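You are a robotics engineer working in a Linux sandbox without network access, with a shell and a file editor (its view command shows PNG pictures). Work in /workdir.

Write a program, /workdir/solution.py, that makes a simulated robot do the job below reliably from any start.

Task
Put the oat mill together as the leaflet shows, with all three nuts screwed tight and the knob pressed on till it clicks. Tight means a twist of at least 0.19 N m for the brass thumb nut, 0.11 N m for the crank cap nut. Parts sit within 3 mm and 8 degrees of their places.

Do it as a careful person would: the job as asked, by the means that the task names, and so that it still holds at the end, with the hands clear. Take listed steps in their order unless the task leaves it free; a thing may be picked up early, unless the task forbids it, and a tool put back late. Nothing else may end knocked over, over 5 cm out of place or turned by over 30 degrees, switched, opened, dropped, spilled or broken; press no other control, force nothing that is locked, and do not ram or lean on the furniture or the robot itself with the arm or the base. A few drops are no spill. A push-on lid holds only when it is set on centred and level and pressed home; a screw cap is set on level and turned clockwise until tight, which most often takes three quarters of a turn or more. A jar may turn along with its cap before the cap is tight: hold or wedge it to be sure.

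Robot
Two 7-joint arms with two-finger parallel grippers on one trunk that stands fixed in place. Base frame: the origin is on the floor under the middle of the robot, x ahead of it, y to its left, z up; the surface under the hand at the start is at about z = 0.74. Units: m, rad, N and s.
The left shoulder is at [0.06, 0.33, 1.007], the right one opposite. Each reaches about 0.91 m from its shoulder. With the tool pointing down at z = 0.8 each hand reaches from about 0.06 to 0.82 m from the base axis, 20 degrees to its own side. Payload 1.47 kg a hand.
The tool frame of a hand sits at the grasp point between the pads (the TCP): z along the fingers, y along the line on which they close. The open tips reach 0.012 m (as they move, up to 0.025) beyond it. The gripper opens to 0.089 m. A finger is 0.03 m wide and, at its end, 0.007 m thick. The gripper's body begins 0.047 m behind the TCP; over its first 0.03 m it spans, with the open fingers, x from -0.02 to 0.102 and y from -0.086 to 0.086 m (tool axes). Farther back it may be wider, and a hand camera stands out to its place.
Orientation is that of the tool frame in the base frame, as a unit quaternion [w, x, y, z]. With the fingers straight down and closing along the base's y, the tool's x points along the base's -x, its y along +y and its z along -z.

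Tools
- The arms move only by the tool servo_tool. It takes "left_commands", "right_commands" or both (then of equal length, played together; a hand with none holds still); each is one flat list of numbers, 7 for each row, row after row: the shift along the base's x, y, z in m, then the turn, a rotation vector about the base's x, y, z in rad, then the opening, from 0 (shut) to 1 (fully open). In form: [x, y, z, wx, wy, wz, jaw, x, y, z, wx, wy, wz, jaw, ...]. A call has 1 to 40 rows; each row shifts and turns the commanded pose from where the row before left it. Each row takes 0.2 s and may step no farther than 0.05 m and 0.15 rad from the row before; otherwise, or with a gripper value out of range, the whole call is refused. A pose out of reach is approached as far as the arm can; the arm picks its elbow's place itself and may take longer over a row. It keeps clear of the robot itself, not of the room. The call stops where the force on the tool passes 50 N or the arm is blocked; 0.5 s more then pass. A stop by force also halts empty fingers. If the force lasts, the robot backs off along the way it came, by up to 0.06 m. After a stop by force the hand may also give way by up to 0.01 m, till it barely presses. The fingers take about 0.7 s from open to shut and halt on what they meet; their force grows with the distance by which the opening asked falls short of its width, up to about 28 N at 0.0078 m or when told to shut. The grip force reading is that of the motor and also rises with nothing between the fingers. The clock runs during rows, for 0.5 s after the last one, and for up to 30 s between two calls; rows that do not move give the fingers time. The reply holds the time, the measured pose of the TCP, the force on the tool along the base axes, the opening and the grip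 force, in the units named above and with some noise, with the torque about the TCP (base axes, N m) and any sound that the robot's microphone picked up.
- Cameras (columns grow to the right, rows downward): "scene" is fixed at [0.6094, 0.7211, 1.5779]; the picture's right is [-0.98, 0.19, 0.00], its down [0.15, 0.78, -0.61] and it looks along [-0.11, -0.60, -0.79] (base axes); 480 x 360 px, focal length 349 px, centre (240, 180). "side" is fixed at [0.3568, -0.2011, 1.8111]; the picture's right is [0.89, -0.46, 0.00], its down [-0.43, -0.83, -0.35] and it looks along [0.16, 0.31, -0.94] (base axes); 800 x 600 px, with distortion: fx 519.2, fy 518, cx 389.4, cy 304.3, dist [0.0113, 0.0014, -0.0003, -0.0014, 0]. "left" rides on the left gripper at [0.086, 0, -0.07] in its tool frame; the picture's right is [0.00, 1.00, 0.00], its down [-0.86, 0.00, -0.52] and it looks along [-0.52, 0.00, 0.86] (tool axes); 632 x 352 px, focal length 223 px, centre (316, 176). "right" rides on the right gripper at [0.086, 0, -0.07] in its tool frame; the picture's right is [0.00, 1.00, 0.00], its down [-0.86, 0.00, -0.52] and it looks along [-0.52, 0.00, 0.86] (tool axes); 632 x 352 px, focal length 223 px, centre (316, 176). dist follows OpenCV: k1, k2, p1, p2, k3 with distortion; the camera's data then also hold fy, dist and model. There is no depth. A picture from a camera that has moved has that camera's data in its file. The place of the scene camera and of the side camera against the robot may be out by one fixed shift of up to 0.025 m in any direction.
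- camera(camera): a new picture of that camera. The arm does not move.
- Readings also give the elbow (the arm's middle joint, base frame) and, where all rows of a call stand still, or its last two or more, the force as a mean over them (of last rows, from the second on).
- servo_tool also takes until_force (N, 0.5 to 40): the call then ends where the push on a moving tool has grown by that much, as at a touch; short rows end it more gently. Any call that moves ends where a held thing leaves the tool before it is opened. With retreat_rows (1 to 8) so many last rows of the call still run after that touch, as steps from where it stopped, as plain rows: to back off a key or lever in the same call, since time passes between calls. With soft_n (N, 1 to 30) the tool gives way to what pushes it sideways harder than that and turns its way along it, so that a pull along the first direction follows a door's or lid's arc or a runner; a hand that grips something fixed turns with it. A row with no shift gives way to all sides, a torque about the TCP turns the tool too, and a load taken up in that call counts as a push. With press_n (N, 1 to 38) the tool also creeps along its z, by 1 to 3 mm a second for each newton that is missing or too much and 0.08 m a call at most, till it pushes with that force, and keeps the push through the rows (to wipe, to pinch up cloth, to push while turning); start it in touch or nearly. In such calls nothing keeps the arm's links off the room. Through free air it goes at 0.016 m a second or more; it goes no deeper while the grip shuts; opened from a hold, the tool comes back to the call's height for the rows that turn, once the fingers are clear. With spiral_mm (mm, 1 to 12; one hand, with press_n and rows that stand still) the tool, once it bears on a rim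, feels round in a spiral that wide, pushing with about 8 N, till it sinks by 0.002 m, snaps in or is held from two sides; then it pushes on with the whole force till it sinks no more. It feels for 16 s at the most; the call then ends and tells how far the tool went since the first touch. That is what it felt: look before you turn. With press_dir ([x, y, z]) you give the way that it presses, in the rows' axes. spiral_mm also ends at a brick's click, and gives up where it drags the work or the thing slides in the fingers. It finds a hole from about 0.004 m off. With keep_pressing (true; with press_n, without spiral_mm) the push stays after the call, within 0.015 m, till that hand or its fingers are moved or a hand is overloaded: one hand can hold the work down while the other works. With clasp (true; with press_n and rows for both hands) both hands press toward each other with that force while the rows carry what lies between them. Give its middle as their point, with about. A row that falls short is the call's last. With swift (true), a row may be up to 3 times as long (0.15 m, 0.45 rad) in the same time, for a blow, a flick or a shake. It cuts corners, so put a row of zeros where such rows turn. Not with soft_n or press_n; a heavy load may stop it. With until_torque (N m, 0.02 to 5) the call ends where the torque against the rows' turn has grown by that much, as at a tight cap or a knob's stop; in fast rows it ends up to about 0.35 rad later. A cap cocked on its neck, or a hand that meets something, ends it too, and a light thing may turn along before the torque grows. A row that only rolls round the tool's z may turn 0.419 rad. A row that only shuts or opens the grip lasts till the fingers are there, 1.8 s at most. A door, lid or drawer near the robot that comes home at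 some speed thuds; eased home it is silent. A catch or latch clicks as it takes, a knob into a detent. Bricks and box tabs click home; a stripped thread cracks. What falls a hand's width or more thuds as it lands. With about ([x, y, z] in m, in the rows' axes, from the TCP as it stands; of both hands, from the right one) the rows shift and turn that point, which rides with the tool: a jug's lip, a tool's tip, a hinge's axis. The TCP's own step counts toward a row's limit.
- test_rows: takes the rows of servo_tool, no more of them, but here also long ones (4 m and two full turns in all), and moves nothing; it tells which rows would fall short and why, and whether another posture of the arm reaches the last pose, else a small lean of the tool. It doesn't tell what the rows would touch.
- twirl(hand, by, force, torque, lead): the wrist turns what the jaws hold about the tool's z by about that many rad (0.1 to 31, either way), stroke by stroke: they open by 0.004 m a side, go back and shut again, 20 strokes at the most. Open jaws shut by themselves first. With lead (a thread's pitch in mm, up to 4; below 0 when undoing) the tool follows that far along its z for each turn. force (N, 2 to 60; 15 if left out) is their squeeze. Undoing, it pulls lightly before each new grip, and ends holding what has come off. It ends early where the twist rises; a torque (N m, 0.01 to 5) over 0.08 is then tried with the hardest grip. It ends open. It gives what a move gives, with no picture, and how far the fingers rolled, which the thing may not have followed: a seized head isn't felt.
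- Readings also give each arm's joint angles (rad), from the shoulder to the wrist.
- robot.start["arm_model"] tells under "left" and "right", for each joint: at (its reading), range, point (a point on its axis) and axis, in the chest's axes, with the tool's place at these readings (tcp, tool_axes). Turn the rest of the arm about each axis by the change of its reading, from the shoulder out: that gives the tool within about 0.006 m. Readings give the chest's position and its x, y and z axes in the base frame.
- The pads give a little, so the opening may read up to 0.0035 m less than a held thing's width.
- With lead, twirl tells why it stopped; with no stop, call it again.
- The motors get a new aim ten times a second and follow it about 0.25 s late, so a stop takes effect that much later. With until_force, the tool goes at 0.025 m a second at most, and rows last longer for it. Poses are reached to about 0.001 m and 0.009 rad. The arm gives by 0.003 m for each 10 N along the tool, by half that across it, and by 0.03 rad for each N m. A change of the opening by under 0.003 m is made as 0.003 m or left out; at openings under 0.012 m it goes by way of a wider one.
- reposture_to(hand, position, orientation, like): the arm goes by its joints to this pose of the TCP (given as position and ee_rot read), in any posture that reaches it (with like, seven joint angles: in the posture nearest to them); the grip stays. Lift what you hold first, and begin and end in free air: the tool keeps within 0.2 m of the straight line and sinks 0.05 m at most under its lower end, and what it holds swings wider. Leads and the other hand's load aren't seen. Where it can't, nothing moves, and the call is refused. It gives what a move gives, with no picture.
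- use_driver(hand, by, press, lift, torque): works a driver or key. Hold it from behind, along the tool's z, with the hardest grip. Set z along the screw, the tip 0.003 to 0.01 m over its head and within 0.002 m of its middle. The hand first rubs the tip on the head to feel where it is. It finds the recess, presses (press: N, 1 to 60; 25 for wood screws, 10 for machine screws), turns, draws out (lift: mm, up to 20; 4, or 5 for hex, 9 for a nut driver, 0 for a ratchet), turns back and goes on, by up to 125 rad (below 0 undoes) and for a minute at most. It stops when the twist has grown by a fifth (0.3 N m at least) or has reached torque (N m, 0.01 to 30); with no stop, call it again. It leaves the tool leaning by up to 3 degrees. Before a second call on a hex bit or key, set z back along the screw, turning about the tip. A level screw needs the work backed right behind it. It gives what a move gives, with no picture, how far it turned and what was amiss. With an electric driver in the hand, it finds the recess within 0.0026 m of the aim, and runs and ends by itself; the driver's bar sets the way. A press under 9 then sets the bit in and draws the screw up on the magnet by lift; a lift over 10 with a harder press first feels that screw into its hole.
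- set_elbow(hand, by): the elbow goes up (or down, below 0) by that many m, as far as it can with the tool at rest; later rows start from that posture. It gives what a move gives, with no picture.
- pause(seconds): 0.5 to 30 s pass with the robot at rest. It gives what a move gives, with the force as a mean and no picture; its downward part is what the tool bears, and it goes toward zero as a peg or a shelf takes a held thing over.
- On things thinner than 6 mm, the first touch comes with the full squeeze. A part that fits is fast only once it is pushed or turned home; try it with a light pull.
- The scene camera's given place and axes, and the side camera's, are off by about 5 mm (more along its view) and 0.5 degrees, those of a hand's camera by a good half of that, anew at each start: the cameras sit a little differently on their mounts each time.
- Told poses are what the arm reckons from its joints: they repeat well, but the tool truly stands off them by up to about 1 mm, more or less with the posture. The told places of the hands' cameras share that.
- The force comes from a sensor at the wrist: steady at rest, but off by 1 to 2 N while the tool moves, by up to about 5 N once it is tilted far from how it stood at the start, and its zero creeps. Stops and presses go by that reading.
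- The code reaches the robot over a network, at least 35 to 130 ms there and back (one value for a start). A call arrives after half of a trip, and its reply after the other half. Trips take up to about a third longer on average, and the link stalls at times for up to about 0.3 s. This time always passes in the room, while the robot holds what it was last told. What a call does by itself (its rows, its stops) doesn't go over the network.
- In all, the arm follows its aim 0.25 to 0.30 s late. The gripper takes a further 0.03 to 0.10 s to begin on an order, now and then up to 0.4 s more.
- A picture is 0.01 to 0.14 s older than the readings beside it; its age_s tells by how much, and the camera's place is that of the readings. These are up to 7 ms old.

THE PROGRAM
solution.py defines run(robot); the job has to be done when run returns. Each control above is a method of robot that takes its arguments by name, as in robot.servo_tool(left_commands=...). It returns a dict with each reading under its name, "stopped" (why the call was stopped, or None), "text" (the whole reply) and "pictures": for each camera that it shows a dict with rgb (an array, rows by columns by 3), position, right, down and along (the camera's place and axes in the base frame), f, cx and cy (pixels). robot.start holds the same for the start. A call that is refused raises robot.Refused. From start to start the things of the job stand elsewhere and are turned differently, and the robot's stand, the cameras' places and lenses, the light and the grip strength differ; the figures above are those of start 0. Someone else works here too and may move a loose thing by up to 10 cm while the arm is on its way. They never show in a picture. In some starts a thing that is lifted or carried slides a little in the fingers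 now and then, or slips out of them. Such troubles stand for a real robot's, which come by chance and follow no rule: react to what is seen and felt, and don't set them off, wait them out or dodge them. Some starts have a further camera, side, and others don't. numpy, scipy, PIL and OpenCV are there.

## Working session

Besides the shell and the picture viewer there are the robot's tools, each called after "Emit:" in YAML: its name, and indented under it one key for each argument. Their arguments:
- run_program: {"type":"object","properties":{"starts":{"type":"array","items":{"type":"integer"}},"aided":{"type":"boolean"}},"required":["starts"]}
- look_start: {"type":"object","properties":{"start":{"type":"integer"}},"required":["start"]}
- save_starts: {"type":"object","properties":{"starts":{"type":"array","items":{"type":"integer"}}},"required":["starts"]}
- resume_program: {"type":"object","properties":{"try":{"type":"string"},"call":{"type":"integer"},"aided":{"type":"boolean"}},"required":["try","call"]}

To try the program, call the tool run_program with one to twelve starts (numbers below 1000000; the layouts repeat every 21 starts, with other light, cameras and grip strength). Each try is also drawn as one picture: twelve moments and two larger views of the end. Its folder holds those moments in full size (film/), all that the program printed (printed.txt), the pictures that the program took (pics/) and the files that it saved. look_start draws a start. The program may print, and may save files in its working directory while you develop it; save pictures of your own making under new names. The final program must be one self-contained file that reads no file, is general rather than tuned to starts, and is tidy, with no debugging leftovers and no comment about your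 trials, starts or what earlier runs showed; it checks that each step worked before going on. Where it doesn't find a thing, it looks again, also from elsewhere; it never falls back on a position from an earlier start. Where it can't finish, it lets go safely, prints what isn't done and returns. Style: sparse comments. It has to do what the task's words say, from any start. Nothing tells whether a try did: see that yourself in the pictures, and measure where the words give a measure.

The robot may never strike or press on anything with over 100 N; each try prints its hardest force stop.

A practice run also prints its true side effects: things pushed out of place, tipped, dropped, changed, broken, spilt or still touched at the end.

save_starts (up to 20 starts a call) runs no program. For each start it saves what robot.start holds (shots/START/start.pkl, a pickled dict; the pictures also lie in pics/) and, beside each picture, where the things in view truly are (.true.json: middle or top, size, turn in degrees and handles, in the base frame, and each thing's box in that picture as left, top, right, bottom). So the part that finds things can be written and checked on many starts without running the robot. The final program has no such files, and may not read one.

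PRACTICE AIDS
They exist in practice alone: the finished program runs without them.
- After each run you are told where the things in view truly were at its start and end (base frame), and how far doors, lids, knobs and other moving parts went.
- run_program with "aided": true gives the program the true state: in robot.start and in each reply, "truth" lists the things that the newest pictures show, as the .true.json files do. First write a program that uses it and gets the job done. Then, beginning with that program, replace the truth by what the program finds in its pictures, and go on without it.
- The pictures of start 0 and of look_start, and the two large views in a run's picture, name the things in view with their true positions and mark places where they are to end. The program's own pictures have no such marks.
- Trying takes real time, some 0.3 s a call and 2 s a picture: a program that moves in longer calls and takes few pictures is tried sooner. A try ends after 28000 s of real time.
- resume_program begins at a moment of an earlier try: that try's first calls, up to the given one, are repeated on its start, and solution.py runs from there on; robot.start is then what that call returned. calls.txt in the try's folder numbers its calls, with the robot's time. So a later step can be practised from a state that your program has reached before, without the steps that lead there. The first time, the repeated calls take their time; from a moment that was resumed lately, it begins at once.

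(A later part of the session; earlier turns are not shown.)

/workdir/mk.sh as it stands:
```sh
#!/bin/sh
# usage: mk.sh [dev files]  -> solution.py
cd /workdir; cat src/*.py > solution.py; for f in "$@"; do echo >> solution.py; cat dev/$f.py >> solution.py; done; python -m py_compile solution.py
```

```bash
cd /workdir && for f in hook e1 e3 world21 lib common draw ed fits vs; do echo "### $f"; cat dev/$f.py; done
```

```text
### hook


import pickle,time,traceback,sys
np.set_printoptions(suppress=True,precision=2,linewidth=170)
LOG=open('log.txt','w');VIEWS=[];CALLS=[0]
def log(*a): print(*a,file=LOG,flush=True)
class Spy:
    def __init__(s,r): s.r=r;s.start=r.start;s.Refused=r.Refused
    def __getattr__(s,n):
        def f(**k):
            CALLS[0]+=1
            r=getattr(s.r,n)(**k)
            if n=='camera': return r
            h=k.get('hand') or ('left' if 'left_commands' in k else 'right')
            rows=np.reshape(k.get(h+'_commands',[]),(-1,7))
            o={a:b for a,b in k.items() if a not in('hand','position','orientation','like',h+'_commands')}
            ex={a:b for a,b in r.items() if not a.startswith(('left_','right_','chest')) and a not in('text','t','pictures','truth','stops so far') and 'joints allow' not in a and not a.startswith('stopped in') and b is not None}
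            if 'stopped' in ex: ex['stopped']=ex['stopped'].replace('; the commanded pose is now the measured one','').replace('the force on the tool changed by as much as was asked','touch')
            more=[l for l in r['text'].split('\n') if l.strip() and l.split(':')[0] not in r]
            log(f"  #{CALLS[0]} {r['t']:.0f}s {h[0]} {n[:5]}",*([len(rows),(rows[:,:3].sum(0)*1e3).round(1)] if len(rows) else []),o or '','->',(np.array(r[h+'_position'])*1e3).round(1),'F',np.round(r.get(h+'_mean force',r[h+'_contact_force']),1),'w%.1f'%(r[h+'_width']*1e3),ex or '',more or '')
            return r
        return f
def spy(cls,name,after=None,before=None):
    g=isinstance(cls,dict);f=cls[name] if g else getattr(cls,name)
    def w(*a,**k):
        if before: before(*a,**k)
        r=f(*a,**k)
        if after: after(r,*a,**k)
        return r
    if g: cls[name]=w
    else: setattr(cls,name,w)
def _look(v,a):
    v.n=len(VIEWS);v.call=CALLS[0];VIEWS.append(dict(v.picture,side=a.side,tag='',width=a.width,tool=a.pose,call=CALLS[0],held=a.held and (a.held.shape.name,a.held.pose)))
spy(Arm,'look',_look)
FITS=[]
def _ref(T,sh,T0,views,*a,**k):
    who=sys._getframe(2).f_code.co_name
    if who in QUIET or not views: return
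    d=inv(T0)@T
    log(f'  fit{len(FITS)} {who} {sh.name} v{[v.n for v in views]}',pp(T),'moved',((apply(T,sh.centre)-apply(T0,sh.centre))*1e3).round(1),(rotvec(T@inv(T0))/DEG).round(1),'ag %.2f'%agreement(sh,T,views[-1:],k.get('others',())))
    im=overlay(views[-1],[(sh,T)],240,k.get('others',()));cv2.putText(im,f'{len(FITS)} {who}',(2,12),0,.45,(255,0,0),1);FITS.append(im)
QUIET=set()
spy(globals(),'refine',_ref)
def dump():
    for v in VIEWS: v['rgb']=cv2.imencode('.png',np.uint8(v['rgb']))[1]
    pickle.dump(VIEWS,open('views.pkl','wb'));pickle.dump([cv2.imencode('.jpg',f)[1] for f in FITS],open('fits.pkl','wb'))
### e1

def run(robot):
    try: go(Spy(robot))
    except Exception: log(traceback.format_exc())
    dump()
def go(robot):
    J=Job(robot);b=J.bench=world21()
    for a in J.arms:
        x=np.array(CAL21[a.side]);a.camera.error=frame(x[:3]*MM,rot(x[3:]*DEG));a.reposture(a.parking)
    for st in LEAFLET:
        log('STEP',st.shape.name)
        ps=[(plan_grasp(J.arms,st.shape,Site(b,th.pose,.03,th),J.site(st,th),lambda a,g:not st.torque or is_axial(g)),th) for th in b.loose if th.shape is st.shape]
        p,th=min(ps,key=lambda e:e[0].cost if e[0] else 99)
        if p is None:
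            spot=Site(b,P(520,60,749),.03,th);p=plan_grasp(J.arms,st.shape,Site(b,th.pose,.03,th),spot);a=p.arm;J.pick(th,p)
            T=spot.pose@J.best_turn(a,spot)@inv(a.held.pose);J.travel(a,shifted(T,.008*EZ));J.lower(a,-1,1);th=J.let_go(a,b.loose)
            p=plan_grasp(J.arms,st.shape,Site(b,th.pose,.03,th),J.site(st,th),lambda a,g:is_axial(g))
        log('plan',p.cost,p.arm.side,'lean',180-lean(p.grasp)/DEG);a=p.arm
        for i in range(2):
            try: J.pick(th,p);J.insert(a,st);break
            except Trouble as e:
                log('TROUBLE',e);a.held=None;b.loose.append(th)
                a.open(1);J.travel(a,th.pose@p.grasp@frame(-.08*EZ));th.pose=refine(th.shape,th.pose,[a.look()],leeway((9,9,.1),(.1,.1,9)),(12,8,6,4,2,1))
        log('HEIGHT',J.height(a),'want',st.seat)
        if st.torque:
            for i in range(4):
                r=a.read(robot.twirl(hand=a.side,by=25,lead=1,torque=st.torque*1.4));a.look()
                if r['stopped']: break
        if st.shape is KNOB:
            a.rest(10,press_n=20,press_dir=[0,0,-1]);a.look()
        th=J.let_go(a,b.fitted)
        th.pose=refine(th.shape,th.pose,[a.look()],leeway((2,2,.3),(.3,.3,1)),others=b.around(th))
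### e3

def run(robot):
    try: go(Spy(robot))
    except Exception: log(traceback.format_exc())
    dump()
PIN=Shape('pin',[tube(0,2.5,0,16)],'metal',Grip(12,1,16))
def go(robot):
    log(list(robot.start.keys()))
    robot.start.setdefault('arm_model',MODEL)
    J=Job(robot);b=J.bench=world21();Lf,Rt=J.arms
    for a in J.arms:
        x=np.array(CAL21[a.side]);a.camera.error=frame(x[:3]*MM,rot(x[3:]*DEG))
    for st in LEAFLET[:15]:
        th=[t for t in b.loose if t.shape is st.shape][0];th.pose=J.site(st).pose;b.loose.remove(th);b.fitted.append(th)
    Lf.jaw=Lf.width;Lf.move(shifted(Lf.aim,.02*EZ))
    for st in LEAFLET[15:]:
        log('STEP',st.shape.name);th=[t for t in b.loose if t.shape is st.shape][0]
        p=plan_grasp(J.arms,st.shape,Site(b,th.pose,.03,th),J.site(st,th))
        log('plan',p.cost,p.arm.side,'lean',180-lean(p.grasp)/DEG);a=p.arm
        J.pick(th,p);J.insert(a,st);log('HEIGHT',J.height(a),'want',st.seat);a.look()
        th=J.let_go(a,b.fitted)
        th.pose=refine(th.shape,th.pose,[a.look()],leeway((2,2,.3),(.3,.3,1)),others=b.around(th))
        if st.torque:
            c=th.pose[:3,3];pin=J.mate(CRANK).pose@frame((.075,0,.024));site=Site(b,pin,.02)
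            ring=heading(np.arange(0,6.28,.08))
            site.points=np.r_[site.points,np.concatenate([c+ring*r+z*EZ for z,r in[(z,.045) for z in np.arange(0,.04,.01)]+[(z,.085) for z in np.arange(.04,.08,.01)]+[(z,.135) for z in np.arange(.07,.18,.01)]+[(z,.15) for z in np.arange(.18,.4,.01)]])]
            h=plan_grasp([Rt],PIN,site,site);T=pin@h.grasp;log('hold',h.cost,pp(T))
            Rt.open(.02);J.travel(Rt,T@frame(-.03*EZ));Rt.move(T,.004,until_force=5);Rt.open(0);Rt.look();Rt.parking,pk=Rt.pose,Rt.parking
            Lf.open(.036);T=upright_tool(c+EZ*.027,bearing(c-Lf.shoulder)+2.4);J.travel(Lf,T);Lf.look()
            for i in range(5):
                r=Lf.read(robot.twirl(hand='left',by=25,lead=1,torque=st.torque*1.5));Lf.look();log(r['right_contact_force'],r['left_torque'],Lf.joints)
                if r['stopped']: break
            Lf.aim=Lf.pose;J.travel(Lf,Lf.parking);Rt.parking=pk;Rt.open(.02);Rt.move(Rt.aim@frame(-.03*EZ));Rt.look()
        else:
            a.open(0);c=th.pose[:3,3];T=upright_tool(c+EZ*.07,bearing(c-a.shoulder))@frame(EZ*.025)@frame(R=rot(EY*.15))@frame(-EZ*.025);J.travel(a,T);a.look()
            a.move(shifted(T,-.015*EZ),.001,until_force=3)
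            for f in(5,10,15,20,25,30,36):
                a.rest(6,press_n=f,press_dir=[0,0,-1])
                if 'heard' in a.reply: break
            a.rest(6,press_n=f,press_dir=[0,0,-1])
            a.move(T);a.look();J.travel(a,a.parking)
### world21
def P(x,y,z,yaw=0,l=0,az=0): return frame(np.array([x,y,z])*MM,rot(swing(EZ,EZ*np.cos(l*DEG)+np.sin(l*DEG)*heading(az*DEG))))@spin(yaw*DEG)
def world21():
    b=Bench();b.table=.740
    sh=Shape('board',[block(-159,159,362,0,9)],'pine',step=9);b.board=Thing(sh,P(591,85,740))
    b.base=Thing(BASE,P(632,89.2,749,-90))
    b.loose=[Thing(s,P(*p)) for s,p in[(CUP,(433.4,244,749.2)),(SIEVE,(480.4,445.3,749.2)),(POST,(392.3,131.6,740.2)),(POST,(729,99.5,749)),(POST,(682,350,749)),(POST,(723,483,740)),(RING,(511.2,240,749.2,28)),(HOPPER,(555.6,462.6,746.4,90,13.2,90)),(NUT,(481.4,177,749)),(NUT,(733,-145.7,749)),(DECK,(477.2,33.3,749,30.8)),(AXLE,(682.1,-75.9,749.1,-90)),(CONE,(723.1,-265,749,5.6)),(BRIDGE,(415.6,-132,746.2,98.1,14.7,180)),(CRANK,(484.4,-178.9,750.8,-90,13.7,-93)),(CAP,(592.1,-215.7,749)),(KNOB,(522.3,-351.7,751,-22,85.4,-22))]]
    b.scenery=np.r_[np.array([[.79+.5*z,y,.74+z] for z in np.arange(0,.28,.01) for y in np.arange(-.12,.34,.01)]),apply(b.board.pose,sh.creases),np.array([[x,-.52,z] for x in np.arange(.3,.9,.015) for z in np.arange(.74,1.3,.015)])]
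    return b
CAL21={'left':[-1.14,-2.14,-4.06,-0.11,0.14,-0.24],'right':[0.44,-0.3,-5.15,0.37,-0.11,-0.14]}
MODEL= {"left": {"at": [1.44723, -0.67719, -0.84177, 2.16229, -0.49079, 1.48231, -2.36544], "range": [[-3.05433, 3.05433], [-2.02458, 2.05949], [-3.05433, 3.05433], [-0.05236, 3.15905], [-3.05433, 3.05433], [-1.65806, 3.10669], [-3.05433, 3.05433]], "point": [[0.06, 0.33, 0.0], [0.06, 0.33, 0.0], [0.0374, 0.5122, 0.2283], [0.0796, 0.49, 0.2503], [0.3527, 0.2726, 0.2883], [0.3527, 0.2726, 0.2883], [0.4071, 0.2195, 0.1913]], "axis": [[0.0, 0.0, -1.0], [0.9924, 0.1232, 0.0], [0.0772, -0.6219, -0.7793], [0.5895, 0.6589, -0.4674], [-0.7106, 0.6981, 0.088], [0.701, 0.7132, 0.0025], [-0.002, -0.0014, 1.0]], "slides": [False, False, False, False, False, False, False], "tcp": [0.4074, 0.2197, 0.0415], "tool_axes": [[-1.0, 0.0007, -0.002], [0.0007, 1.0, 0.0014], [0.002, 0.0014, -1.0]]}, "right": {"at": [0.70407, -0.22602, -0.03718, 1.89857, -0.00838, 1.46869, -2.47226], "range": [[-3.05433, 3.05433], [-2.02458, 2.05949], [-3.05433, 3.05433], [-0.05236, 3.15905], [-3.05433, 3.05433], [-1.65806, 3.10669], [-3.05433, 3.05433]], "point": [[0.06, -0.33, 0.0], [0.06, -0.33, 0.0], [0.01, -0.3725, 0.2856], [0.0502, -0.3409, 0.2973], [0.3242, -0.1253, 0.3395], [0.3242, -0.1253, 0.3395], [0.3838, -0.0782, 0.2425]], "axis": [[0.0, 0.0, 1.0], [-0.6473, 0.7623, 0.0], [-0.1708, -0.145, 0.9746], [-0.6192, 0.7852, 0.0083], [0.7806, 0.6166, -0.1018], [-0.6198, 0.7847, 0.0], [0.0, 0.0001, -1.0]], "slides": [False, False, False, False, False, False, False], "tcp": [0.3838, -0.0782, 0.0927], "tool_axes": [[-1.0, 0.0008, 0.0], [0.0008, 1.0, 0.0001], [0.0, 0.0001, -1.0]]}}
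### lib
from common import *
import time
exec(compile(''.join(open(f).read() for f in sorted(glob.glob('/workdir/src/*.py'))),'solution','exec'))
exec(open('/workdir/dev/draw.py').read())
NAMES={'flour cup':CUP,'flour sieve':SIEVE,'spacer post':POST,'burr deck':DECK,'mill axle':AXLE,'cone burr':CONE,'ring burr':RING,'mill hopper':HOPPER,'mill bridge':BRIDGE,'mill crank':CRANK,'brass thumb nut':NUT,'crank cap nut':CAP,'knob':KNOB}
def mkviews(V):
    C={h:Camera() for h in('left','right')}
    for v in V: C[v['side']].mounts.append(inv(v['tool'])@told_pose(v))
    out=[]
    for v in V:
        w=View(v,C[v['side']],v['width']);w.tag=v['tag'];w.side=v['side'];out.append(w)
    return out,C
def rundir(run,s=None): return glob.glob(f'/workdir/runs/{run:03d}_start{"*" if s is None else s}')[0]
SHAPES={sh.name:sh for sh in [*NAMES.values(),BASE]}
def runviews(run,s=None,cal=None):
    V=pickle.load(open(rundir(run,s)+'/views.pkl','rb'))
    for v in V:
        if v['rgb'].ndim<3: v['rgb']=cv2.imdecode(v['rgb'],1)
    W,C=mkviews(V)
    for v,w in zip(V,W):
        if v.get('held'): w.load=[Thing(SHAPES[v['held'][0]],v['tool']@v['held'][1])]
        if 'error' in v: C[v['side']].error=v['error']
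    for i,w in enumerate(W): w.n=i
    for h,x in (cal or {}).items(): x=np.array(x);C[h].error=frame(x[:3]*MM,rot(x[3:]*DEG))
    return W,C
def vplane(v,O,U,W,ur,vr,s=6,step=5):
    Pp=v.pose;return plane(dict(v.picture,position=Pp[:3,3],right=Pp[:3,0],down=Pp[:3,1],along=Pp[:3,2]),O,U,W,ur,vr,s,step)
### common
import json,pickle,glob,numpy as np,cv2
def truth(s):
    out=[]
    for f in sorted(glob.glob(f'/workdir/shots/{s}/pics/*.true.json')):
        for t in json.load(open(f))['things']:
            c=t.get('centre') or t.get('top')
            if not any(o['name']==t['name'] and (o.get('centre') or o.get('top'))==c for o in out): out.append(t)
    return sorted(out,key=lambda t:t['name'])
def start(s): return pickle.load(open(f'/workdir/shots/{s}/start.pkl','rb'))
def save(name,rgb): cv2.imwrite('/workdir/v/'+name+'.png',np.ascontiguousarray(rgb[...,::-1]) if rgb.ndim==3 else rgb)
def grid(ims,n):
    h=max(i.shape[0] for i in ims); w=max(i.shape[1] for i in ims)
    R=(len(ims)+n-1)//n
    o=np.zeros((R*h,n*w,3),np.uint8)
    for k,i in enumerate(ims):
        if i.ndim==2: i=np.dstack([i]*3)
        o[k//n*h:k//n*h+i.shape[0],k%n*w:k%n*w+i.shape[1]]=i
    return o
def L(run,n): return pickle.load(open(glob.glob(f'/workdir/runs/{run:03d}_*/{n}.pkl')[0],'rb'))
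def proj(p,X):
    d=np.asarray(X,float)-p['position']; z=d@p['along']
    return np.stack([p['cx']+p['f']*(d@p['right'])/z,p['cy']+p['f']*(d@p['down'])/z],-1)
def rect(p,X,half=.04,n=400,interp=cv2.INTER_CUBIC):
    """virtual camera looking at X, upright"""
    X=np.array(X,float); a=X-p['position']; D=np.linalg.norm(a); a/=D
    r=-p['right']+a*(a@p['right']); r/=np.linalg.norm(r); d=np.cross(a,r)
    g=np.linspace(-half,half,n); U,V=np.meshgrid(g,g)
    uv=(proj(p,X+U[...,None]*r+V[...,None]*d)-.5).astype(np.float32)
    return cv2.remap(p['rgb'],uv[...,0],uv[...,1],interp)
def ray(p,u,v):
    d=p['along']+p['right']*(u-p['cx'])/p['f']+p['down']*(v-p['cy'])/p['f']; return p['position'],d/np.linalg.norm(d)
def tri(rs):
    A=sum(np.eye(3)-np.outer(d,d) for o,d in rs); b=sum((np.eye(3)-np.outer(d,d))@o for o,d in rs); return np.linalg.solve(A,b)
def onz(p,u,v,z):
    o,d=ray(p,u,v); return o+d*(z-o[2])/d[2]
np.set_printoptions(suppress=True,precision=4,linewidth=170)
def plane(p,O,U,V,ur,vr,s=5,step=10):
    """rectify onto plane O+u*U+v*V (mm), with a grid"""
    u=np.arange(ur[0]*s,ur[1]*s)/s; v=np.arange(vr[0]*s,vr[1]*s)/s; A,B=np.meshgrid(u,v)
    uv=(proj(p,np.array(O)+1e-3*(A[...,None]*np.array(U)+B[...,None]*np.array(V)))-.5).astype(np.float32)
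    im=cv2.remap(p['rgb'],uv[...,0],uv[...,1],cv2.INTER_CUBIC); o=im.copy()
    for a in range(int(np.ceil(ur[0]/step))*step,ur[1],step): x=int((a-ur[0])*s); cv2.line(o,(x,0),(x,9999),(0,200,255),1); cv2.putText(im,str(a),(x+1,10),0,.35,(255,0,0),1)
    for a in range(int(np.ceil(vr[0]/step))*step,vr[1],step): y=int((a-vr[0])*s); cv2.line(o,(0,y),(9999,y),(0,200,255),1); cv2.putText(im,str(a),(0,y-1),0,.35,(255,0,0),1)
    return cv2.addWeighted(im,.75,o,.25,0)
### draw
def overlay(view,things,n=300,others=(),half=None,about=None):
    sh,T=things[0]
    X=apply(T,sh.centre) if about is None else about; half=half or sh.radius*1.15
    P=view.pose;a=unit(X-P[:3,3]);r=unit(-P[:3,0]+a*(a@P[:3,0]));d=np.cross(a,r);D=norm(X-P[:3,3])
    g=np.linspace(-half,half,n);U,W=np.meshgrid(g,g)
    im=sample(view.rgb,view.pixels(X+U[...,None]*r+W[...,None]*d),cv2.INTER_CUBIC).copy()
    for k,(sh,T) in enumerate(things):
        q=view.edges(sh,T,others)[0]-P[:3,3]
        for u,v in zip((q@r)/(q@a)*D,(q@d)/(q@a)*D):
            if max(abs(u),abs(v))<half: cv2.circle(im,(int((u/half+1)/2*(n-1)*16),int((v/half+1)/2*(n-1)*16)),9,[(0,255,255),(255,0,255)][min(k,1)],-1,cv2.LINE_AA,4)
    return im
def pp(T): return f'[{T[0,3]*1e3:.1f} {T[1,3]*1e3:.1f} {T[2,3]*1e3:.1f} yaw {bearing(T[:3,0])/DEG:.1f} lean {lean(T)/DEG:.1f}@{bearing(T[:3,2])/DEG:.0f}]'
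### ed
def sub(p,*prs):
    import glob
    p=glob.glob('/workdir/src/'+p+'*')[0] if p[0].isdigit() else p
    s=open(p).read()
    for a,b in zip(prs[::2],prs[1::2]):
        assert a in s,(p,a); s=s.replace(a,b)
    open(p,'w').write(s)
### fits
import sys
from common import *
d=glob.glob(f'/workdir/runs/{int(sys.argv[1]):03d}_start{sys.argv[2]}')[0]
F=pickle.load(open(d+'/fits.pkl','rb'));ix=eval('np.r_['+sys.argv[3]+']') if len(sys.argv)>3 else range(len(F))
save('a',grid([cv2.imdecode(F[i],1) for i in ix],min(8,len(ix))))
### vs
import sys
from common import *
d=glob.glob(f'/workdir/runs/{int(sys.argv[1]):03d}_start{sys.argv[2]}')[0]
F=pickle.load(open(d+'/views.pkl','rb'));ix=eval('np.r_['+sys.argv[3]+']')
save('a',grid([cv2.putText(cv2.imdecode(F[i]['rgb'],1),str(i),(3,15),0,.6,(255,0,0),2) for i in ix],min(3,len(ix))))
```

```bash
cd /workdir && for f in ba ba2 t2 t3 f1; do echo "### $f"; cat dev/$f.py; done; ls runs; ./mk.sh draw hook world21 e3
```

```text
### ba
from common import *
exec(open('../src/10_geometry.py').read())
import time
def cam(p): return frame(p['position'],np.c_[p['right'],p['down'],p['along']])
sift=cv2.SIFT_create(contrastThreshold=.02,enable_precise_upscale=True)
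mask=np.ones((352,632),np.uint8);mask[200:]=0;mask[200:325,245:387]=1
for s in (0,3,4,6,7,16):
  V0=pickle.load(open(f'../runs/008_start{s}/views.pkl','rb'))
  for side in('left','right'):
    V=[v for v in V0 if v['side']==side]
    M=np.mean([inv(v['tool'])@cam(v) for v in V],0)
    F=[]
    for v in V:
        k,d=sift.detectAndCompute(cv2.cvtColor(v['rgb'],cv2.COLOR_RGB2GRAY),mask);F.append((np.array([q.pt for q in k])+.5-[316,176],d))
    I=[];U=[]
    for i,j in itertools.combinations(range(len(V)),2):
        for a,b in cv2.BFMatcher().knnMatch(F[i][1],F[j][1],k=2):
            if a.distance<.75*b.distance: I.append((i,j));U.append((F[i][0][a.queryIdx],F[j][0][a.trainIdx]))
    I=np.array(I);U=np.array(U);C=np.array([cam(v) for v in V]);f=V[0]['f']
    def res(x,sel=slice(None)):
        x=np.r_[x,np.zeros(10-len(x))]
        T=(C@frame(x[:3]*MM,rot(x[3:6]*DEG)))[I[sel]];u=(U[sel]-x[6:8])/(f+x[8]);u=u*(1+x[9]*.01*dot(u,u)[...,None])
        d=unit(np.einsum('nkij,nkj->nki',T[...,:3,:3],np.dstack([u,np.ones(u.shape[:2])])))
        b=unit(T[:,1,:3,3]-T[:,0,:3,3]);n0=np.cross(b,d[:,0]);n1=np.cross(b,d[:,1])
        return f*dot(n0,d[:,1])/np.hypot(norm(n0),norm(n1))
    ok=abs(res(np.zeros(6)))<6
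    x=least_squares(res,np.zeros(6),loss='cauchy',f_scale=.5,args=(ok,)).x;ok=abs(res(x))<1.5
    r=least_squares(res,x,loss='cauchy',f_scale=.2,args=(ok,));sd=np.median(abs(r.fun))*1.48
    print(s,side,(M[:3,3]*1e3).round(1),M[0,2].round(4),ok.sum(),sd.round(2),r.x.round(2),(sd*np.sqrt(np.diag(inv(r.jac.T@r.jac)))).round(2),least_squares(res,np.r_[r.x,0,0,0,0],loss='cauchy',f_scale=.2,args=(ok,)).x[6:].round(2))
### ba2
from common import *
exec(open('../src/10_geometry.py').read())
import time
def cam(p): return frame(p['position'],np.c_[p['right'],p['down'],p['along']])
sift=cv2.SIFT_create(contrastThreshold=.02,enable_precise_upscale=True)
mask=np.ones((352,632),np.uint8);mask[200:]=0;mask[200:325,245:387]=1
OUT={}
for s in (21,):
  V0=pickle.load(open(f'../runs/009_start{s}/views.pkl','rb'))
  for side in('left','right'):
    V=[v for v in V0 if v['side']==side and v['tag']!='jaw']
    M=np.mean([inv(v['tool'])@cam(v) for v in V],0)
    F=[]
    for v in V:
        k,d=sift.detectAndCompute(cv2.cvtColor(v['rgb'],cv2.COLOR_RGB2GRAY),mask);F.append((np.array([q.pt for q in k])+.5-[316,176],d))
    I=[];U=[]
    for i,j in itertools.combinations(range(len(V)),2):
        for a,b in cv2.BFMatcher().knnMatch(F[i][1],F[j][1],k=2):
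            if a.distance<.75*b.distance: I.append((i,j));U.append((F[i][0][a.queryIdx],F[j][0][a.trainIdx]))
    I=np.array(I);U=np.array(U);C=np.array([cam(v) for v in V]);f=V[0]['f']
    def res(x,sel=slice(None)):
        x=np.r_[x,np.zeros(10-len(x))]
        T=(C@frame(x[:3]*MM,rot(x[3:6]*DEG)))[I[sel]];u=(U[sel]-x[6:8])/(f+x[8]);u=u*(1+x[9]*.01*dot(u,u)[...,None])
        d=unit(np.einsum('nkij,nkj->nki',T[...,:3,:3],np.dstack([u,np.ones(u.shape[:2])])))
        b=unit(T[:,1,:3,3]-T[:,0,:3,3]);n0=np.cross(b,d[:,0]);n1=np.cross(b,d[:,1])
        return f*dot(n0,d[:,1])/np.hypot(norm(n0),norm(n1))
    ok=abs(res(np.zeros(6)))<6
    x=least_squares(res,np.zeros(6),loss='cauchy',f_scale=.5,args=(ok,)).x;ok=abs(res(x))<1.5
    r=least_squares(res,x,loss='cauchy',f_scale=.2,args=(ok,));sd=np.median(abs(r.fun))*1.48
    print(s,side,(M[:3,3]*1e3).round(1),M[0,2].round(4),ok.sum(),sd.round(2),r.x.round(2),(sd*np.sqrt(np.diag(inv(r.jac.T@r.jac)))).round(2),least_squares(res,np.r_[r.x,0,0,0,0],loss='cauchy',f_scale=.2,args=(ok,)).x[6:].round(2))
    for v in V0:
        if v['side']==side:
            T=cam(v)@frame(r.x[:3]*MM,rot(r.x[3:]*DEG)); v['told']=cam(v); v['position'],v['right'],v['down'],v['along']=T[:3,3],T[:3,0],T[:3,1],T[:3,2]
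    print('calib only',least_squares(res,x,loss='cauchy',f_scale=.2,args=(ok&(I.max(1)<10),)).x.round(2))
pickle.dump(V0,open('/workdir/runs/009_start21/cal.pkl','wb'))
### t2

import pickle,time
def find_red(pics):
    gx,gy=np.meshgrid(np.arange(.25,.85,.004),np.arange(-.45,.45,.004),indexing='ij');X=np.dstack([gx,gy,gx*0+.767]);S=0
    for p in pics:
        d=X-p['position'];z=np.maximum(d@p['along'],1e-3)
        im=cv2.remap(p['rgb'],np.float32(p['cx']+p['f']*(d@p['right'])/z),np.float32(p['cy']+p['f']*(d@p['down'])/z),1).astype(np.float32)
        S=S+cv2.blur(np.float32((im[...,0]>1.45*im[...,1]+5)&(im[...,1]<1.25*im[...,2]+5)),(20,20))
    return X.reshape(-1,3)[np.argmax(cv2.GaussianBlur(S,(0,0),6))]
def run(robot):
    A=[Arm(robot,h) for h in('left','right')];out=[]
    def look(a,tag):
        p=dict(robot.camera(camera=a.side)['pictures'][a.side]);p.update(side=a.side,tag=tag,width=a.width,tool=a.pose,joints=a.joints);out.append(p)
    def go(a,T):
        while not a.reaches(T[None],.01)[0] and norm(T[:3,3]-a.shoulder)>.6: T=shifted(T,-.01*unit((T[:3,3]-a.shoulder)*[1,1,0]))
        s=a.move(T);dq=abs(a.joints-a.posture(T)).max()
        if s or dq>.5 or norm((a.pose-T)[:3,3])>.004: print(a.side,T[:3,3].round(2),s,(a.joints-a.posture(T)).round(2))
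    park=lambda a:upright_tool([.42,.3*a.sign+.04,1.08],0)
    for a in A: a.reposture(park(a))
    m=find_red(robot.start['pictures'].values())
    for a in A:
        for dx,dy,yaw in[(-.14,.33,-1),(-.14,.18,-1),(-.14,.03,-1),(.03,.08,-1),(.03,.24,-1),(.03,.34,1),(-.08,.3,1),(-.03,.12,1)]:
            go(a,upright_tool([m[0]+dx,m[1]+dy*a.sign,1.0],yaw*a.sign*np.pi/2));look(a,'survey')
        go(a,park(a))
    m=find_red(out)
    for a in A:
        for yaw in np.linspace(-2.6,2.6,6):
            go(a,upright_tool([m[0]-.02,m[1],.96],bearing(m-a.shoulder)+yaw));look(a,'calib')
        go(a,park(a))
    pickle.dump(out,open('views.pkl','wb'))
### t3

import pickle,time
def run(robot):
    A=[Arm(robot,h) for h in('left','right')];out=[];log=open('log.txt','w')
    def look(a,tag):
        r=robot.camera(camera=a.side);p=dict(r['pictures'][a.side]);p.update(side=a.side,tag=tag,width=a.width,tool=a.pose,joints=a.joints,truth=r['truth']);out.append(p)
    park=lambda a:upright_tool([.42,.3*a.sign+.04,1.08],0)
    for a in A: a.reposture(park(a))
    tr=[(t['name'],np.array(t['centre']),t['size']) for t in robot.start['truth']]
    m=[t[1] for t in tr if t[0]=='mill axle'][0]+[-.05,.165,0]
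    tr+=[('knob',np.array([.541,-.361,.752]),[.035,.035,.026])]
    ob=tr+[('rod',np.array([m[0],m[1]+d,.83]),[.01,.01,.18]) for d in(-.065,.065)]
    pts=np.concatenate([c+np.array(list(itertools.product(*[np.linspace(-1,1,9)]*3)))*[s[0]/2,s[0]/2,s[2]/2] for n,c,s in ob]+[np.array([[.79+.5*z,y,.74+z] for z in np.arange(0,.3,.01) for y in np.arange(-.12,.34,.01)])])
    for a in A:
        az=bearing(m-a.shoulder)
        for yaw,pitch,roll in[(-2.5,0,0),(-1.6,0,0),(-.5,0,0),(.5,0,0),(1.6,0,0),(2.5,0,0),(2.5,-.4,0),(-2.5,-.4,0),(1.5,0,.4),(-1.5,0,-.4),(1.6,.4,0),(-1.6,.4,0)]:
            T=upright_tool([m[0]-.05,m[1]+.03*a.sign,.98],az+yaw)@frame(R=rot([roll,pitch,0]))
            if a.reaches(T[None])[0]: a.reposture(T);look(a,'calib')
        for n,c,s in tr:
            if (c[1]>.06)!=(a.sign>0) or (n=='spacer post' and c[0]>.5): continue
            for pitch,back,up,cnt in[(-.65,.035,.02,2),(0,0,.03,3),(.5,-.03,.03,1)]:
                yaws=np.arange(0,6.28,.15);p=c*[1,1,0]+EZ*max(c[2]+up+(s[2]/2 if pitch>-.1 else 0),.782)
                Ts=upright_tool(p+heading(yaws)*(back+(s[0]/2 if pitch<0 else 0)),yaws)@frame(R=rot([0,pitch,0]))
                hi=Ts.copy();hi[:,2,3]=.97
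                ok=a.reaches(Ts,.01)&a.reaches(hi)
                for dz in(0,.05,.1): ok&=box_distance(apply_all(inv(shifted(Ts,dz*EZ)),pts),hand_boxes(FULL_OPENING)).min(1)>.008
                idx=np.flatnonzero(ok)
                if not len(idx): continue
                for i in idx[np.unique(np.linspace(0,len(idx),cnt,endpoint=False).astype(int))]:
                    a.reposture(hi[i]);st=a.move(Ts[i]);look(a,n+{-.65:'/side',0:'/obl',.5:'/top'}[pitch]);a.move(hi[i],rest=0)
                    if st: print(n,st,file=log)
        a.reposture(upright_tool([.57,-.15 if a.sign<0 else .3,1.0],np.pi/2*a.sign));a.move(shifted(a.pose,-.16*EZ))
        for w in(.0887,.07,.054,.04,.026,.018,.008):
            a.open(w);a.move(a.pose,rest=3);look(a,'jaw')
        a.open(1);a.move(shifted(a.pose,.16*EZ))
        a.reposture(park(a))
    pickle.dump(out,open('views.pkl','wb'))
### f1
import time;t=time.time()
from lib import *
print(time.time()-t)
V,C=mkviews(L(9,'views'))
for h,x in(('left',[-1.14,-2.14,-4.06,-0.11,0.14,-0.24]),('right',[0.44,-0.3,-5.15,0.37,-0.11,-0.14])): x=np.array(x);C[h].error=frame(x[:3]*MM,rot(x[3:]*DEG))
ims=[]
def pose(sh,c,yaw,w=(0,0,0)): return frame(c,rot(np.array(w)*DEG)@rot(EZ*yaw*DEG))@frame(-sh.centre)
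S=[('flour cup',(.434,.244,.767),0,0),('flour sieve',(.481,.445,.758),0,0),('spacer post',(.393,.132,.768),0,0),('ring burr',(.512,.24,.76),28,0),('mill hopper',(.556,.467,.767),0,(-13,0,0)),('brass thumb nut',(.482,.177,.757),0,0),('burr deck',(.477,.034,.759),31,0),('mill axle',(.682,-.075,.806),-90,0),('cone burr',(.723,-.264,.763),6,0),('mill bridge',(.414,-.131,.752),98,(2,-14,0)),('mill crank',(.484,-.219,.767),-90,(14,0,0)),('crank cap nut',(.592,-.215,.758),0,0),('knob',(.538,-.358,.752),0,(32,80,0)),('calib',(.632,.09,.833),-90,0)]
for n,c,yaw,w in S:
    sh=NAMES.get(n,BASE);vs=[v for v in V if v.tag.split('/')[0]==n and 'side' not in v.tag][:4]
    if sh is BASE: vs=V[53:59]
    T=pose(sh,c,yaw,np.ones(3)*w);t=time.time()
    T=refine(sh,T,vs,reaches=(8,6,4,3,2,1.5,1,1));t=time.time()-t
    sub=[refine(sh,T,[v],leeway((3,3,.01),(.01,.01,5)),(2,1,1)) for v in vs]
    print(n,pp(T),round(agreement(sh,T,vs),2),round(t,2),' '.join(str(((s-T)[:2,3]*1e3).round(1)) for s in sub))
    ims+=[overlay(v,[(sh,T)],270) for v in (vs[0],vs[-1])]
save('a',grid(ims,7))
003_start4
004_start0
005_start0
006_start0
007_start0
008_start0
008_start16
008_start3
008_start4
008_start6
008_start7
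009_start21
010_start21
011_start21
012_start21
013_start21
014_start21
015_start21
016_start21
```

View /workdir/start0/pics/000_side.png

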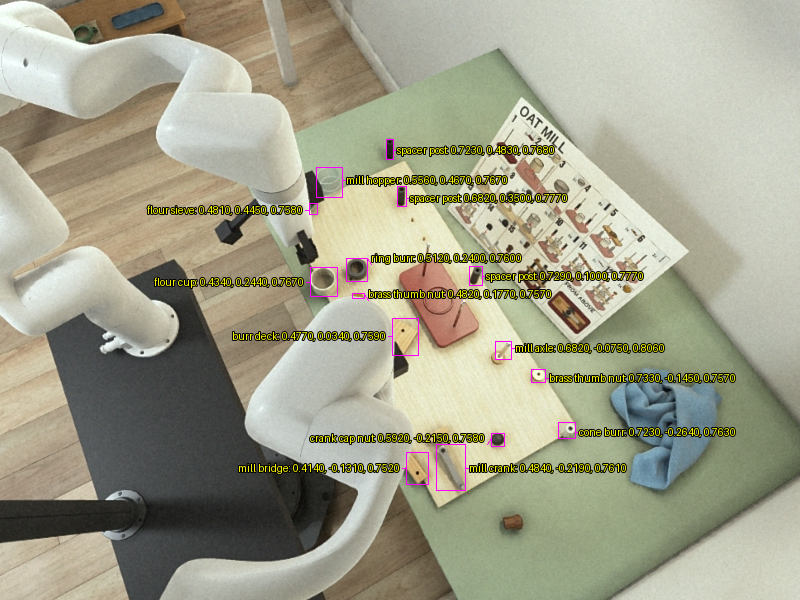

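Emit:
resume_program:
  try: "014_start21"
  call: 497

```text
start 21: the program ran to its end; ended at 1305 s after 96 calls; force stops 0; side effects: none; picture: runs/017_start21/film.png
truly, at the start (base frame, m): flour cup middle [0.434, 0.244, 0.767], turned 93.0 degrees; flour sieve middle [0.481, 0.445, 0.758], turned 94.0 degrees; spacer post middle [0.393, 0.132, 0.768], turned 20.0 degrees; spacer post middle [0.723, 0.483, 0.768], turned 167.0 degrees; spacer post middle [0.682, 0.35, 0.777], turned -90.0 degrees; spacer post middle [0.729, 0.1, 0.777], turned 131.0 degrees; burr deck middle [0.477, 0.034, 0.759], turned -149.0 degrees; mill axle middle [0.682, -0.075, 0.806], turned -90.0 degrees; cone burr middle [0.723, -0.264, 0.763], turned -174.0 degrees; ring burr middle [0.512, 0.24, 0.76], turned 28.0 degrees; mill hopper middle [0.556, 0.467, 0.767], turned -4.0 degrees; mill bridge middle [0.414, -0.131, 0.752], turned 98.0 degrees; mill crank middle [0.484, -0.219, 0.761], turned -90.0 degrees; brass thumb nut middle [0.482, 0.177, 0.757], turned 74.0 degrees; brass thumb nut middle [0.733, -0.145, 0.757], turned -73.0 degrees; crank cap nut middle [0.592, -0.215, 0.758], turned -90.0 degrees
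truly, at the end (base frame, m): flour cup middle [0.632, 0.09, 0.787], turned 172.0 degrees; flour sieve middle [0.633, 0.09, 0.809], turned 138.0 degrees; spacer post middle [0.632, 0.024, 0.865], turned -23.0 degrees; spacer post middle [0.632, 0.156, 0.865], turned -90.0 degrees; spacer post middle [0.632, 0.024, 0.797], turned -116.0 degrees; burr deck middle [0.632, 0.09, 0.835], turned 90.0 degrees; mill axle middle [0.632, 0.09, 0.882], turned -29.0 degrees; cone burr middle [0.632, 0.09, 0.854], turned 91.0 degrees; ring burr middle [0.632, 0.09, 0.848], turned 91.0 degrees; mill hopper middle [0.632, 0.09, 0.866], turned -32.0 degrees; mill bridge middle [0.632, 0.09, 0.899], turned -90.0 degrees; mill crank middle [0.633, 0.052, 0.924], turned -89.0 degrees; brass thumb nut middle [0.632, 0.156, 0.913], turned -21.0 degrees; brass thumb nut middle [0.632, 0.024, 0.913], turned 111.0 degrees; crank cap nut middle [0.632, 0.089, 0.938], turned -104.0 degrees; crank knob middle [0.633, 0.015, 0.944], turned 171.0 degrees
```

```bash
cd /workdir && cut -c1-260 runs/017_start21/log.txt | tail -n +2
```

```text
  #1 1024s l servo 2 [ 0.  0. 20.]  -> [632.3  92.2 986. ] F [-0.4 -0.5 -1. ] w27.1  
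STEP cap nut
plan 4.725981768290679 right lean 9.999999999999972
  #2 1034s r servo 3 [0. 0. 0.]  -> [ 359.9 -290.4 1086.7] F [-0.  -0.3 -0.5] w40.5  
  #3 1036s l repos  -> [ 359.8  370.  1086.6] F [-0.1 -0.4 -0.9] w27.1  
  #4 1039s r repos  -> [ 591.9 -222.3  836. ] F [ 0.2 -0.6 -0.4] w40.5  
  fit0 pick cap nut v[0] [592.2 -216.2 749.0 yaw -0.0 lean 0.0@-155] moved [ 0.1 -0.5 -0. ] [ 0. -0. -0.] ag 0.74
  #6 1040s r servo 1 [  0.1   3.9 -24.6]  -> [ 592.5 -218.9  811.8] F [ 0.1 -0.4 -0.4] w40.5  
  #7 1042s r servo 10 [  0.    6.1 -34.5] {'until_force': 6} -> [ 592.2 -212.6  777.4] F [ 0.2 -0.4 -0.3] w40.5  
  fit1 pick cap nut v[0, 1] [592.2 -216.1 749.0 yaw -0.0 lean 0.0@170] moved [ 0.   0.1 -0. ] [-0. -0.  0.] ag 0.58
  #9 1044s r servo 3 [0. 0. 0.]  -> [ 592.4 -212.5  777.6] F [ 0.3 -0.5 -0.3] w23.9  
  #10 1046s r servo 7 [ 0.  0. 30.]  -> [ 591.9 -212.2  808. ] F [ 0.3 -0.7 -0.6] w23.9  
  fit2 check_load cap nut v[2] [-8.6 0.2 27.5 yaw 90.2 lean 169.9@0] moved [-0.1  0.2 -0. ] [ 0. -0.  0.] ag 0.54
  #12 1049s r servo 10 [ -0.3   0.3 200.5]  -> [ 592.1 -213.  1008.9] F [ 0.4 -0.7 -0.4] w23.9  
  #13 1050s r repos  -> [ 584.1  106.4 1008.1] F [ 0.3 -0.3 -0.5] w23.9  
  #14 1052s r servo 3 [  0.    0.  -29.4]  -> [584.6 105.6 978.2] F [ 0.3 -0.6 -0.6] w23.9  
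  #16 1053s r servo 2 [ 0.2  0.  24.6]  -> [ 584.7  105.3 1003.6] F [ 0.2 -0.6 -0.6] w23.9  
  #17 1054s r repos  -> [ 648.    58.5 1002.5] F [ 0.6 -0.5 -0.6] w23.9  
  #18 1055s r servo 3 [  8.3   5.5 -24.6]  -> [655.8  64.  978.7] F [ 0.4 -0.5 -0.5] w23.9  
  #20 1056s r servo 3 [-8.6 -5.1 25. ]  -> [ 647.9   59.  1003.4] F [ 0.6 -0.6 -0.7] w23.9  
  #21 1058s r repos  -> [ 632.8   92.8 1003.8] F [ 0.4 -0.9 -0.7] w23.9  
  #22 1059s r servo 3 [  0.   0. -25.]  -> [632.7  92.7 978.5] F [ 0.4 -0.6 -0.5] w23.9  
  fit3 check_load cap nut v[4, 5] [-8.8 0.2 27.5 yaw 90.2 lean 169.9@0] moved [-0.1 -0.  -0.1] [ 0. -0.  0.] ag 0.45
  fit4 insert axle v[3, 4, 5] [631.7 89.1 825.0 yaw -90.0 lean 0.1@-73] moved [-0.3 -0.3  0. ] [0.1 0.  0. ] ag 0.03
  #24 1060s r servo 1 [-0.2 -0.2 -0.1]  -> [632.8  92.7 978.5] F [ 0.3 -0.5 -0.5] w23.9  
  #25 1061s r servo 4 [ 0.   0.  -7.9] {'until_force': 4} -> [633.   92.4 970.8] F [ 0.3 -0.5 -0.5] w23.9  
  #26 1064s r servo 16 [  0.    0.  -13.2] {'until_force': 4} -> [632.5  92.5 964. ] F [ 0.4 -0.6 -0.1] w23.9 {'stopped': "stopped in row 13 (right hand): touch; the commanded pose now lies on the row's line, as far along as the tool got"} 
HEIGHT 186.41491620408078 want 180
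  #28 1066s r servo 3 [0. 0. 0.]  -> [632.5  92.5 964. ] F [ 0.2 -0.6 -0.4] w33.1  
  #29 1067s r servo 5 [ 0.  0. 30.]  -> [632.4  92.4 993.2] F [ 0.4 -0.3 -0.4] w33.1  
  fit5 go cap nut v[7] [631.6 88.7 935.4 yaw -14.8 lean 0.2@23] moved [ 0. -0. -0.] [ 0.  0. -0.] ag 0.69
hold 7.104516662721804 [639.2 -5.5 947.5 yaw 110.0 lean 90.0@110]
  #31 1073s r servo 3 [0. 0. 0.]  -> [632.4  92.5 993.3] F [ 0.4 -0.4 -0.5] w20.0  
  #32 1074s r servo 4 [-16.3 -12.   53.5]  -> [ 615.7   80.6 1048. ] F [ 0.4 -0.6 -0.3] w20.0  
  #33 1076s r repos  -> [ 650.   -34.1 1047.5] F [-1.  -2.1 -0.5] w20.0  
  #34 1078s r servo 6 [   0.    0. -100.]  -> [649.6 -33.4 947.6] F [-0.9 -2.2 -0.7] w20.0  
  #35 1081s r servo 9 [-10.3  28.2   0. ] {'until_force': 5} -> [639.1  -5.4 947.9] F [-1.2 -2.3 -0.5] w20.0  
  #36 1082s r servo 3 [0. 0. 0.]  -> [639.1  -5.5 948. ] F [-1.2 -2.3 -0.3] w6.0  
  #38 1084s l servo 3 [0. 0. 0.]  -> [ 359.9  369.8 1086.7] F [-0.2 -0.5 -1.2] w36.1  
  #39 1088s l repos  -> [ 632.6   88.4 1012.3] F [-0.4 -0.4 -1.2] w36.1  
  #40 1089s l servo 4 [  0.   0. -50.]  -> [631.9  88.5 962. ] F [-0.1 -0.3 -0.9] w36.1  
  #42 1151s l twirl {'by': 25, 'lead': 1, 'torque': 0.165} -> [631.6  88.9 957.9] F [-0.  -0.6 -1.3] w35.7 {'fingers rolled': 21.118, 'strokes': 7} 
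[-1.4, -1.9, 0.5] [0.1, -0.03, 0.03] [-0.08  0.65  0.73  1.31 -0.44  1.35 -2.78]
  #44 1226s l twirl {'by': 25, 'lead': 1, 'torque': 0.165} -> [632.2  88.9 955.7] F [-0.2 -0.3 -1.6] w36.1 {'stopped': 'the twist at the wrist rose to the torque asked for', 'fingers rolled': 16.72, 'strokes': 8} 
[-1.1, -1.1, 0.8] [0.06, -0.03, 0.02] [ 0.31  0.55  0.14  1.33 -0.1   1.28 -0.01]
  #46 1228s l servo 4 [ 0.  0. 50.]  -> [ 632.2   88.7 1005.6] F [ 0.2 -0.4 -1.5] w36.1  
  #47 1230s l repos  -> [ 360.   369.9 1087.1] F [ 0.3 -0.3 -1.4] w36.1  
  #48 1231s r servo 3 [0. 0. 0.]  -> [639.2  -5.4 947.9] F [-1.2 -1.9 -0.6] w20.0  
  #49 1232s r servo 3 [ 10.3 -28.2   0. ]  -> [649.  -34.1 947.7] F [-1.2 -2.3 -0.5] w20.0  
STEP knob
plan 2.739999876565193 right lean 50.0
  #51 1235s r servo 3 [0. 0. 0.]  -> [649.  -33.9 947.7] F [-1.3 -2.3 -0.5] w42.1  
  #52 1237s r servo 9 [ -0.4  -0.2 199. ]  -> [ 648.5  -33.6 1146.9] F [-1.1 -2.1 -0.5] w42.1  
  #53 1240s r repos  -> [ 493.7 -369.1 1146.7] F [-1.4 -1.2 -0.7] w42.1  
  #54 1244s r servo 15 [  89.7   -7.9 -325. ]  -> [ 583.  -377.2  821.5] F [-1.4 -1.3 -1.1] w42.1  
  fit6 pick knob v[13] [520.2 -350.6 751.0 yaw -21.5 lean 85.4@-21] moved [-2.   1.2  0. ] [0.  0.  0.5] ag 0.54
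  #56 1246s r servo 2 [-15.3   7.  -20.4]  -> [ 567.9 -369.9  801. ] F [-1.3 -1.2 -0.7] w42.1  
  #57 1249s r servo 10 [-18.9   7.4 -28.5] {'until_force': 6} -> [ 549.3 -362.7  772.8] F [-1.2 -1.4 -0.9] w42.1  
  fit7 pick knob v[13, 14] [520.8 -350.9 751.3 yaw -21.4 lean 85.4@-21] moved [ 0.5 -0.2  0.3] [-0. -0.  0.] ag 0.43
  #59 1251s r servo 3 [0. 0. 0.]  -> [ 549.3 -362.8  772.8] F [-1.3 -1.4 -0.8] w26.9  
  #60 1253s r servo 7 [ 0.  0. 30.]  -> [ 549.6 -362.6  802.8] F [-1.3 -1.2 -1.1] w26.9  
  fit8 check_load knob v[15] [-13.1 0.1 35.1 yaw -0.1 lean 129.9@0] moved [-0.3  0.1 -0.3] [0. 0. 0.] ag 0.37
  #62 1256s r servo 11 [  0.2  -0.5 225.2]  -> [ 549.6 -363.9 1027.2] F [-1.1 -1.1 -1.1] w26.9  
  #63 1259s r repos  -> [ 633.6   44.2 1027.5] F [ 0.2 -0.1 -1.3] w26.9  
  #64 1260s r servo 3 [  8.4   5.5 -38.2]  -> [641.5  49.4 989.5] F [ 0.2  0.1 -1.4] w26.9  
  #66 1262s r servo 2 [-0.3 -0.2 24.9]  -> [ 641.7   48.8 1014.8] F [ 0.4  0.3 -1.4] w26.9  
  #67 1263s r repos  -> [ 581.9   -3.9 1014.6] F [ 0.3  0.  -1.4] w26.9  
  #68 1264s r servo 2 [  0.    0.  -24.9]  -> [582.   -3.8 990. ] F [ 0.3  0.  -1.2] w26.9  
  #70 1266s r servo 3 [ 0.2 -0.2 25. ]  -> [ 582.    -3.7 1014.6] F [ 0.5  0.  -1.3] w26.9  
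  #71 1267s r repos  -> [ 620.9   28.7 1015.1] F [ 0.7 -0.5 -1.4] w26.9  
  #72 1268s r servo 2 [  0.   0. -25.]  -> [620.3  28.6 989.7] F [ 0.2  0.  -1.3] w26.9  
  fit9 check_load knob v[17, 18] [-14.2 0.1 35.7 yaw -0.1 lean 130.0@0] moved [ 0.5  0.  -0.7] [0. 0. 0.] ag 0.35
  fit10 insert crank v[16, 17, 18] [631.3 88.9 905.1 yaw -90.7 lean 0.0@-131] moved [-1.2 -0.3  0.1] [ 0.  -0.  -0.7] ag 0.51
  #74 1269s r servo 1 [-1.3 -0.3  0.2]  -> [618.9  28.9 989.2] F [ 0.4  0.  -1.2] w26.9  
  #75 1270s r servo 4 [ 0.   0.  -6.4] {'until_force': 4} -> [618.6  28.2 983.8] F [ 0.4  0.  -1.2] w26.9  
  #76 1276s r servo 24 [  0.   0. -21.] {'until_force': 4} -> [618.7  28.5 961.4] F [ 0.3  1.8 -0.7] w26.9  
HEIGHT 178.62181643461093 want 180
  #78 1277s r servo 3 [0. 0. 0.]  -> [618.7  28.  961.3] F [ 0.3  0.3 -1.2] w35.2  
  #79 1279s r servo 5 [ 0.  0. 30.]  -> [618.8  28.4 991.5] F [ 0.2  0.  -1.4] w35.2  
  fit11 go knob v[20] [631.1 13.2 927.6 yaw -50.5 lean 0.2@94] moved [ 0.9 -1.   0. ] [ 0.  0. -0.] ag 0.45
  #81 1280s r servo 3 [0. 0. 0.]  -> [618.7  28.4 991.4] F [ 0.2  0.  -1.4] w0.0  
  #82 1282s r servo 3 [-0.2  0.2 49.1]  -> [ 618.3   28.3 1040.6] F [ 0.2  0.2 -1.3] w0.0  
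  #83 1284s r repos  -> [ 627.9   11.5 1041.3] F [ 0.6 -0.3 -0.9] w0.0  
  #84 1286s r servo 3 [  0.   0. -44.]  -> [627.9  11.6 998.3] F [ 0.6 -0.4 -0.7] w0.0  
  #86 1290s r servo 17 [  0.   0. -15.] {'until_force': 3} -> [628.3  11.4 985.9] F [ 0.5 -0.4  0.3] w0.0 {'stopped': "stopped in row 17 (right hand): touch; the commanded pose now lies on the row's line, as far along as the tool got"} 
  #87 1292s r servo 6 [0. 0. 0.] {'press_n': 5, 'press_dir': [0, 0, -1]} -> [628.9  11.3 985.7] F [-0.5 -1.   4.2] w0.0  
  #88 1293s r servo 6 [0. 0. 0.] {'press_n': 10, 'press_dir': [0, 0, -1]} -> [629.1  11.2 985.5] F [-1.2 -1.6  8.7] w0.0  
  #89 1295s r servo 6 [0. 0. 0.] {'press_n': 15, 'press_dir': [0, 0, -1]} -> [629.1  11.3 985.4] F [-1.6 -2.  13.8] w0.0  
  #90 1297s r servo 6 [0. 0. 0.] {'press_n': 20, 'press_dir': [0, 0, -1]} -> [630.   11.5 985.1] F [-3.1 -3.2 18.8] w0.0  
  #91 1299s r servo 6 [0. 0. 0.] {'press_n': 25, 'press_dir': [0, 0, -1]} -> [630.5  11.2 984.1] F [-4.6 -3.9 23.4] w0.0 {'heard': 'snap'} 
  #92 1300s r servo 6 [0. 0. 0.] {'press_n': 25, 'press_dir': [0, 0, -1]} -> [630.5  11.3 984.1] F [-3.1 -3.7 24.8] w0.0  
  #93 1302s r servo 2 [ 0.   0.  13.3]  -> [630.3  11.3 984.2] F [ 0.3 -0.8  9.8] w0.0  
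  #95 1302s r servo 2 [ 2.4  0.1 11.8]  -> [630.2  11.1 986.4] F [ 0.8 -0.3 -0.7] w0.0  
  #96 1305s r repos  -> [ 359.5 -289.9 1087.2] F [ 0.1 -0.4 -0.3] w0.0  
```

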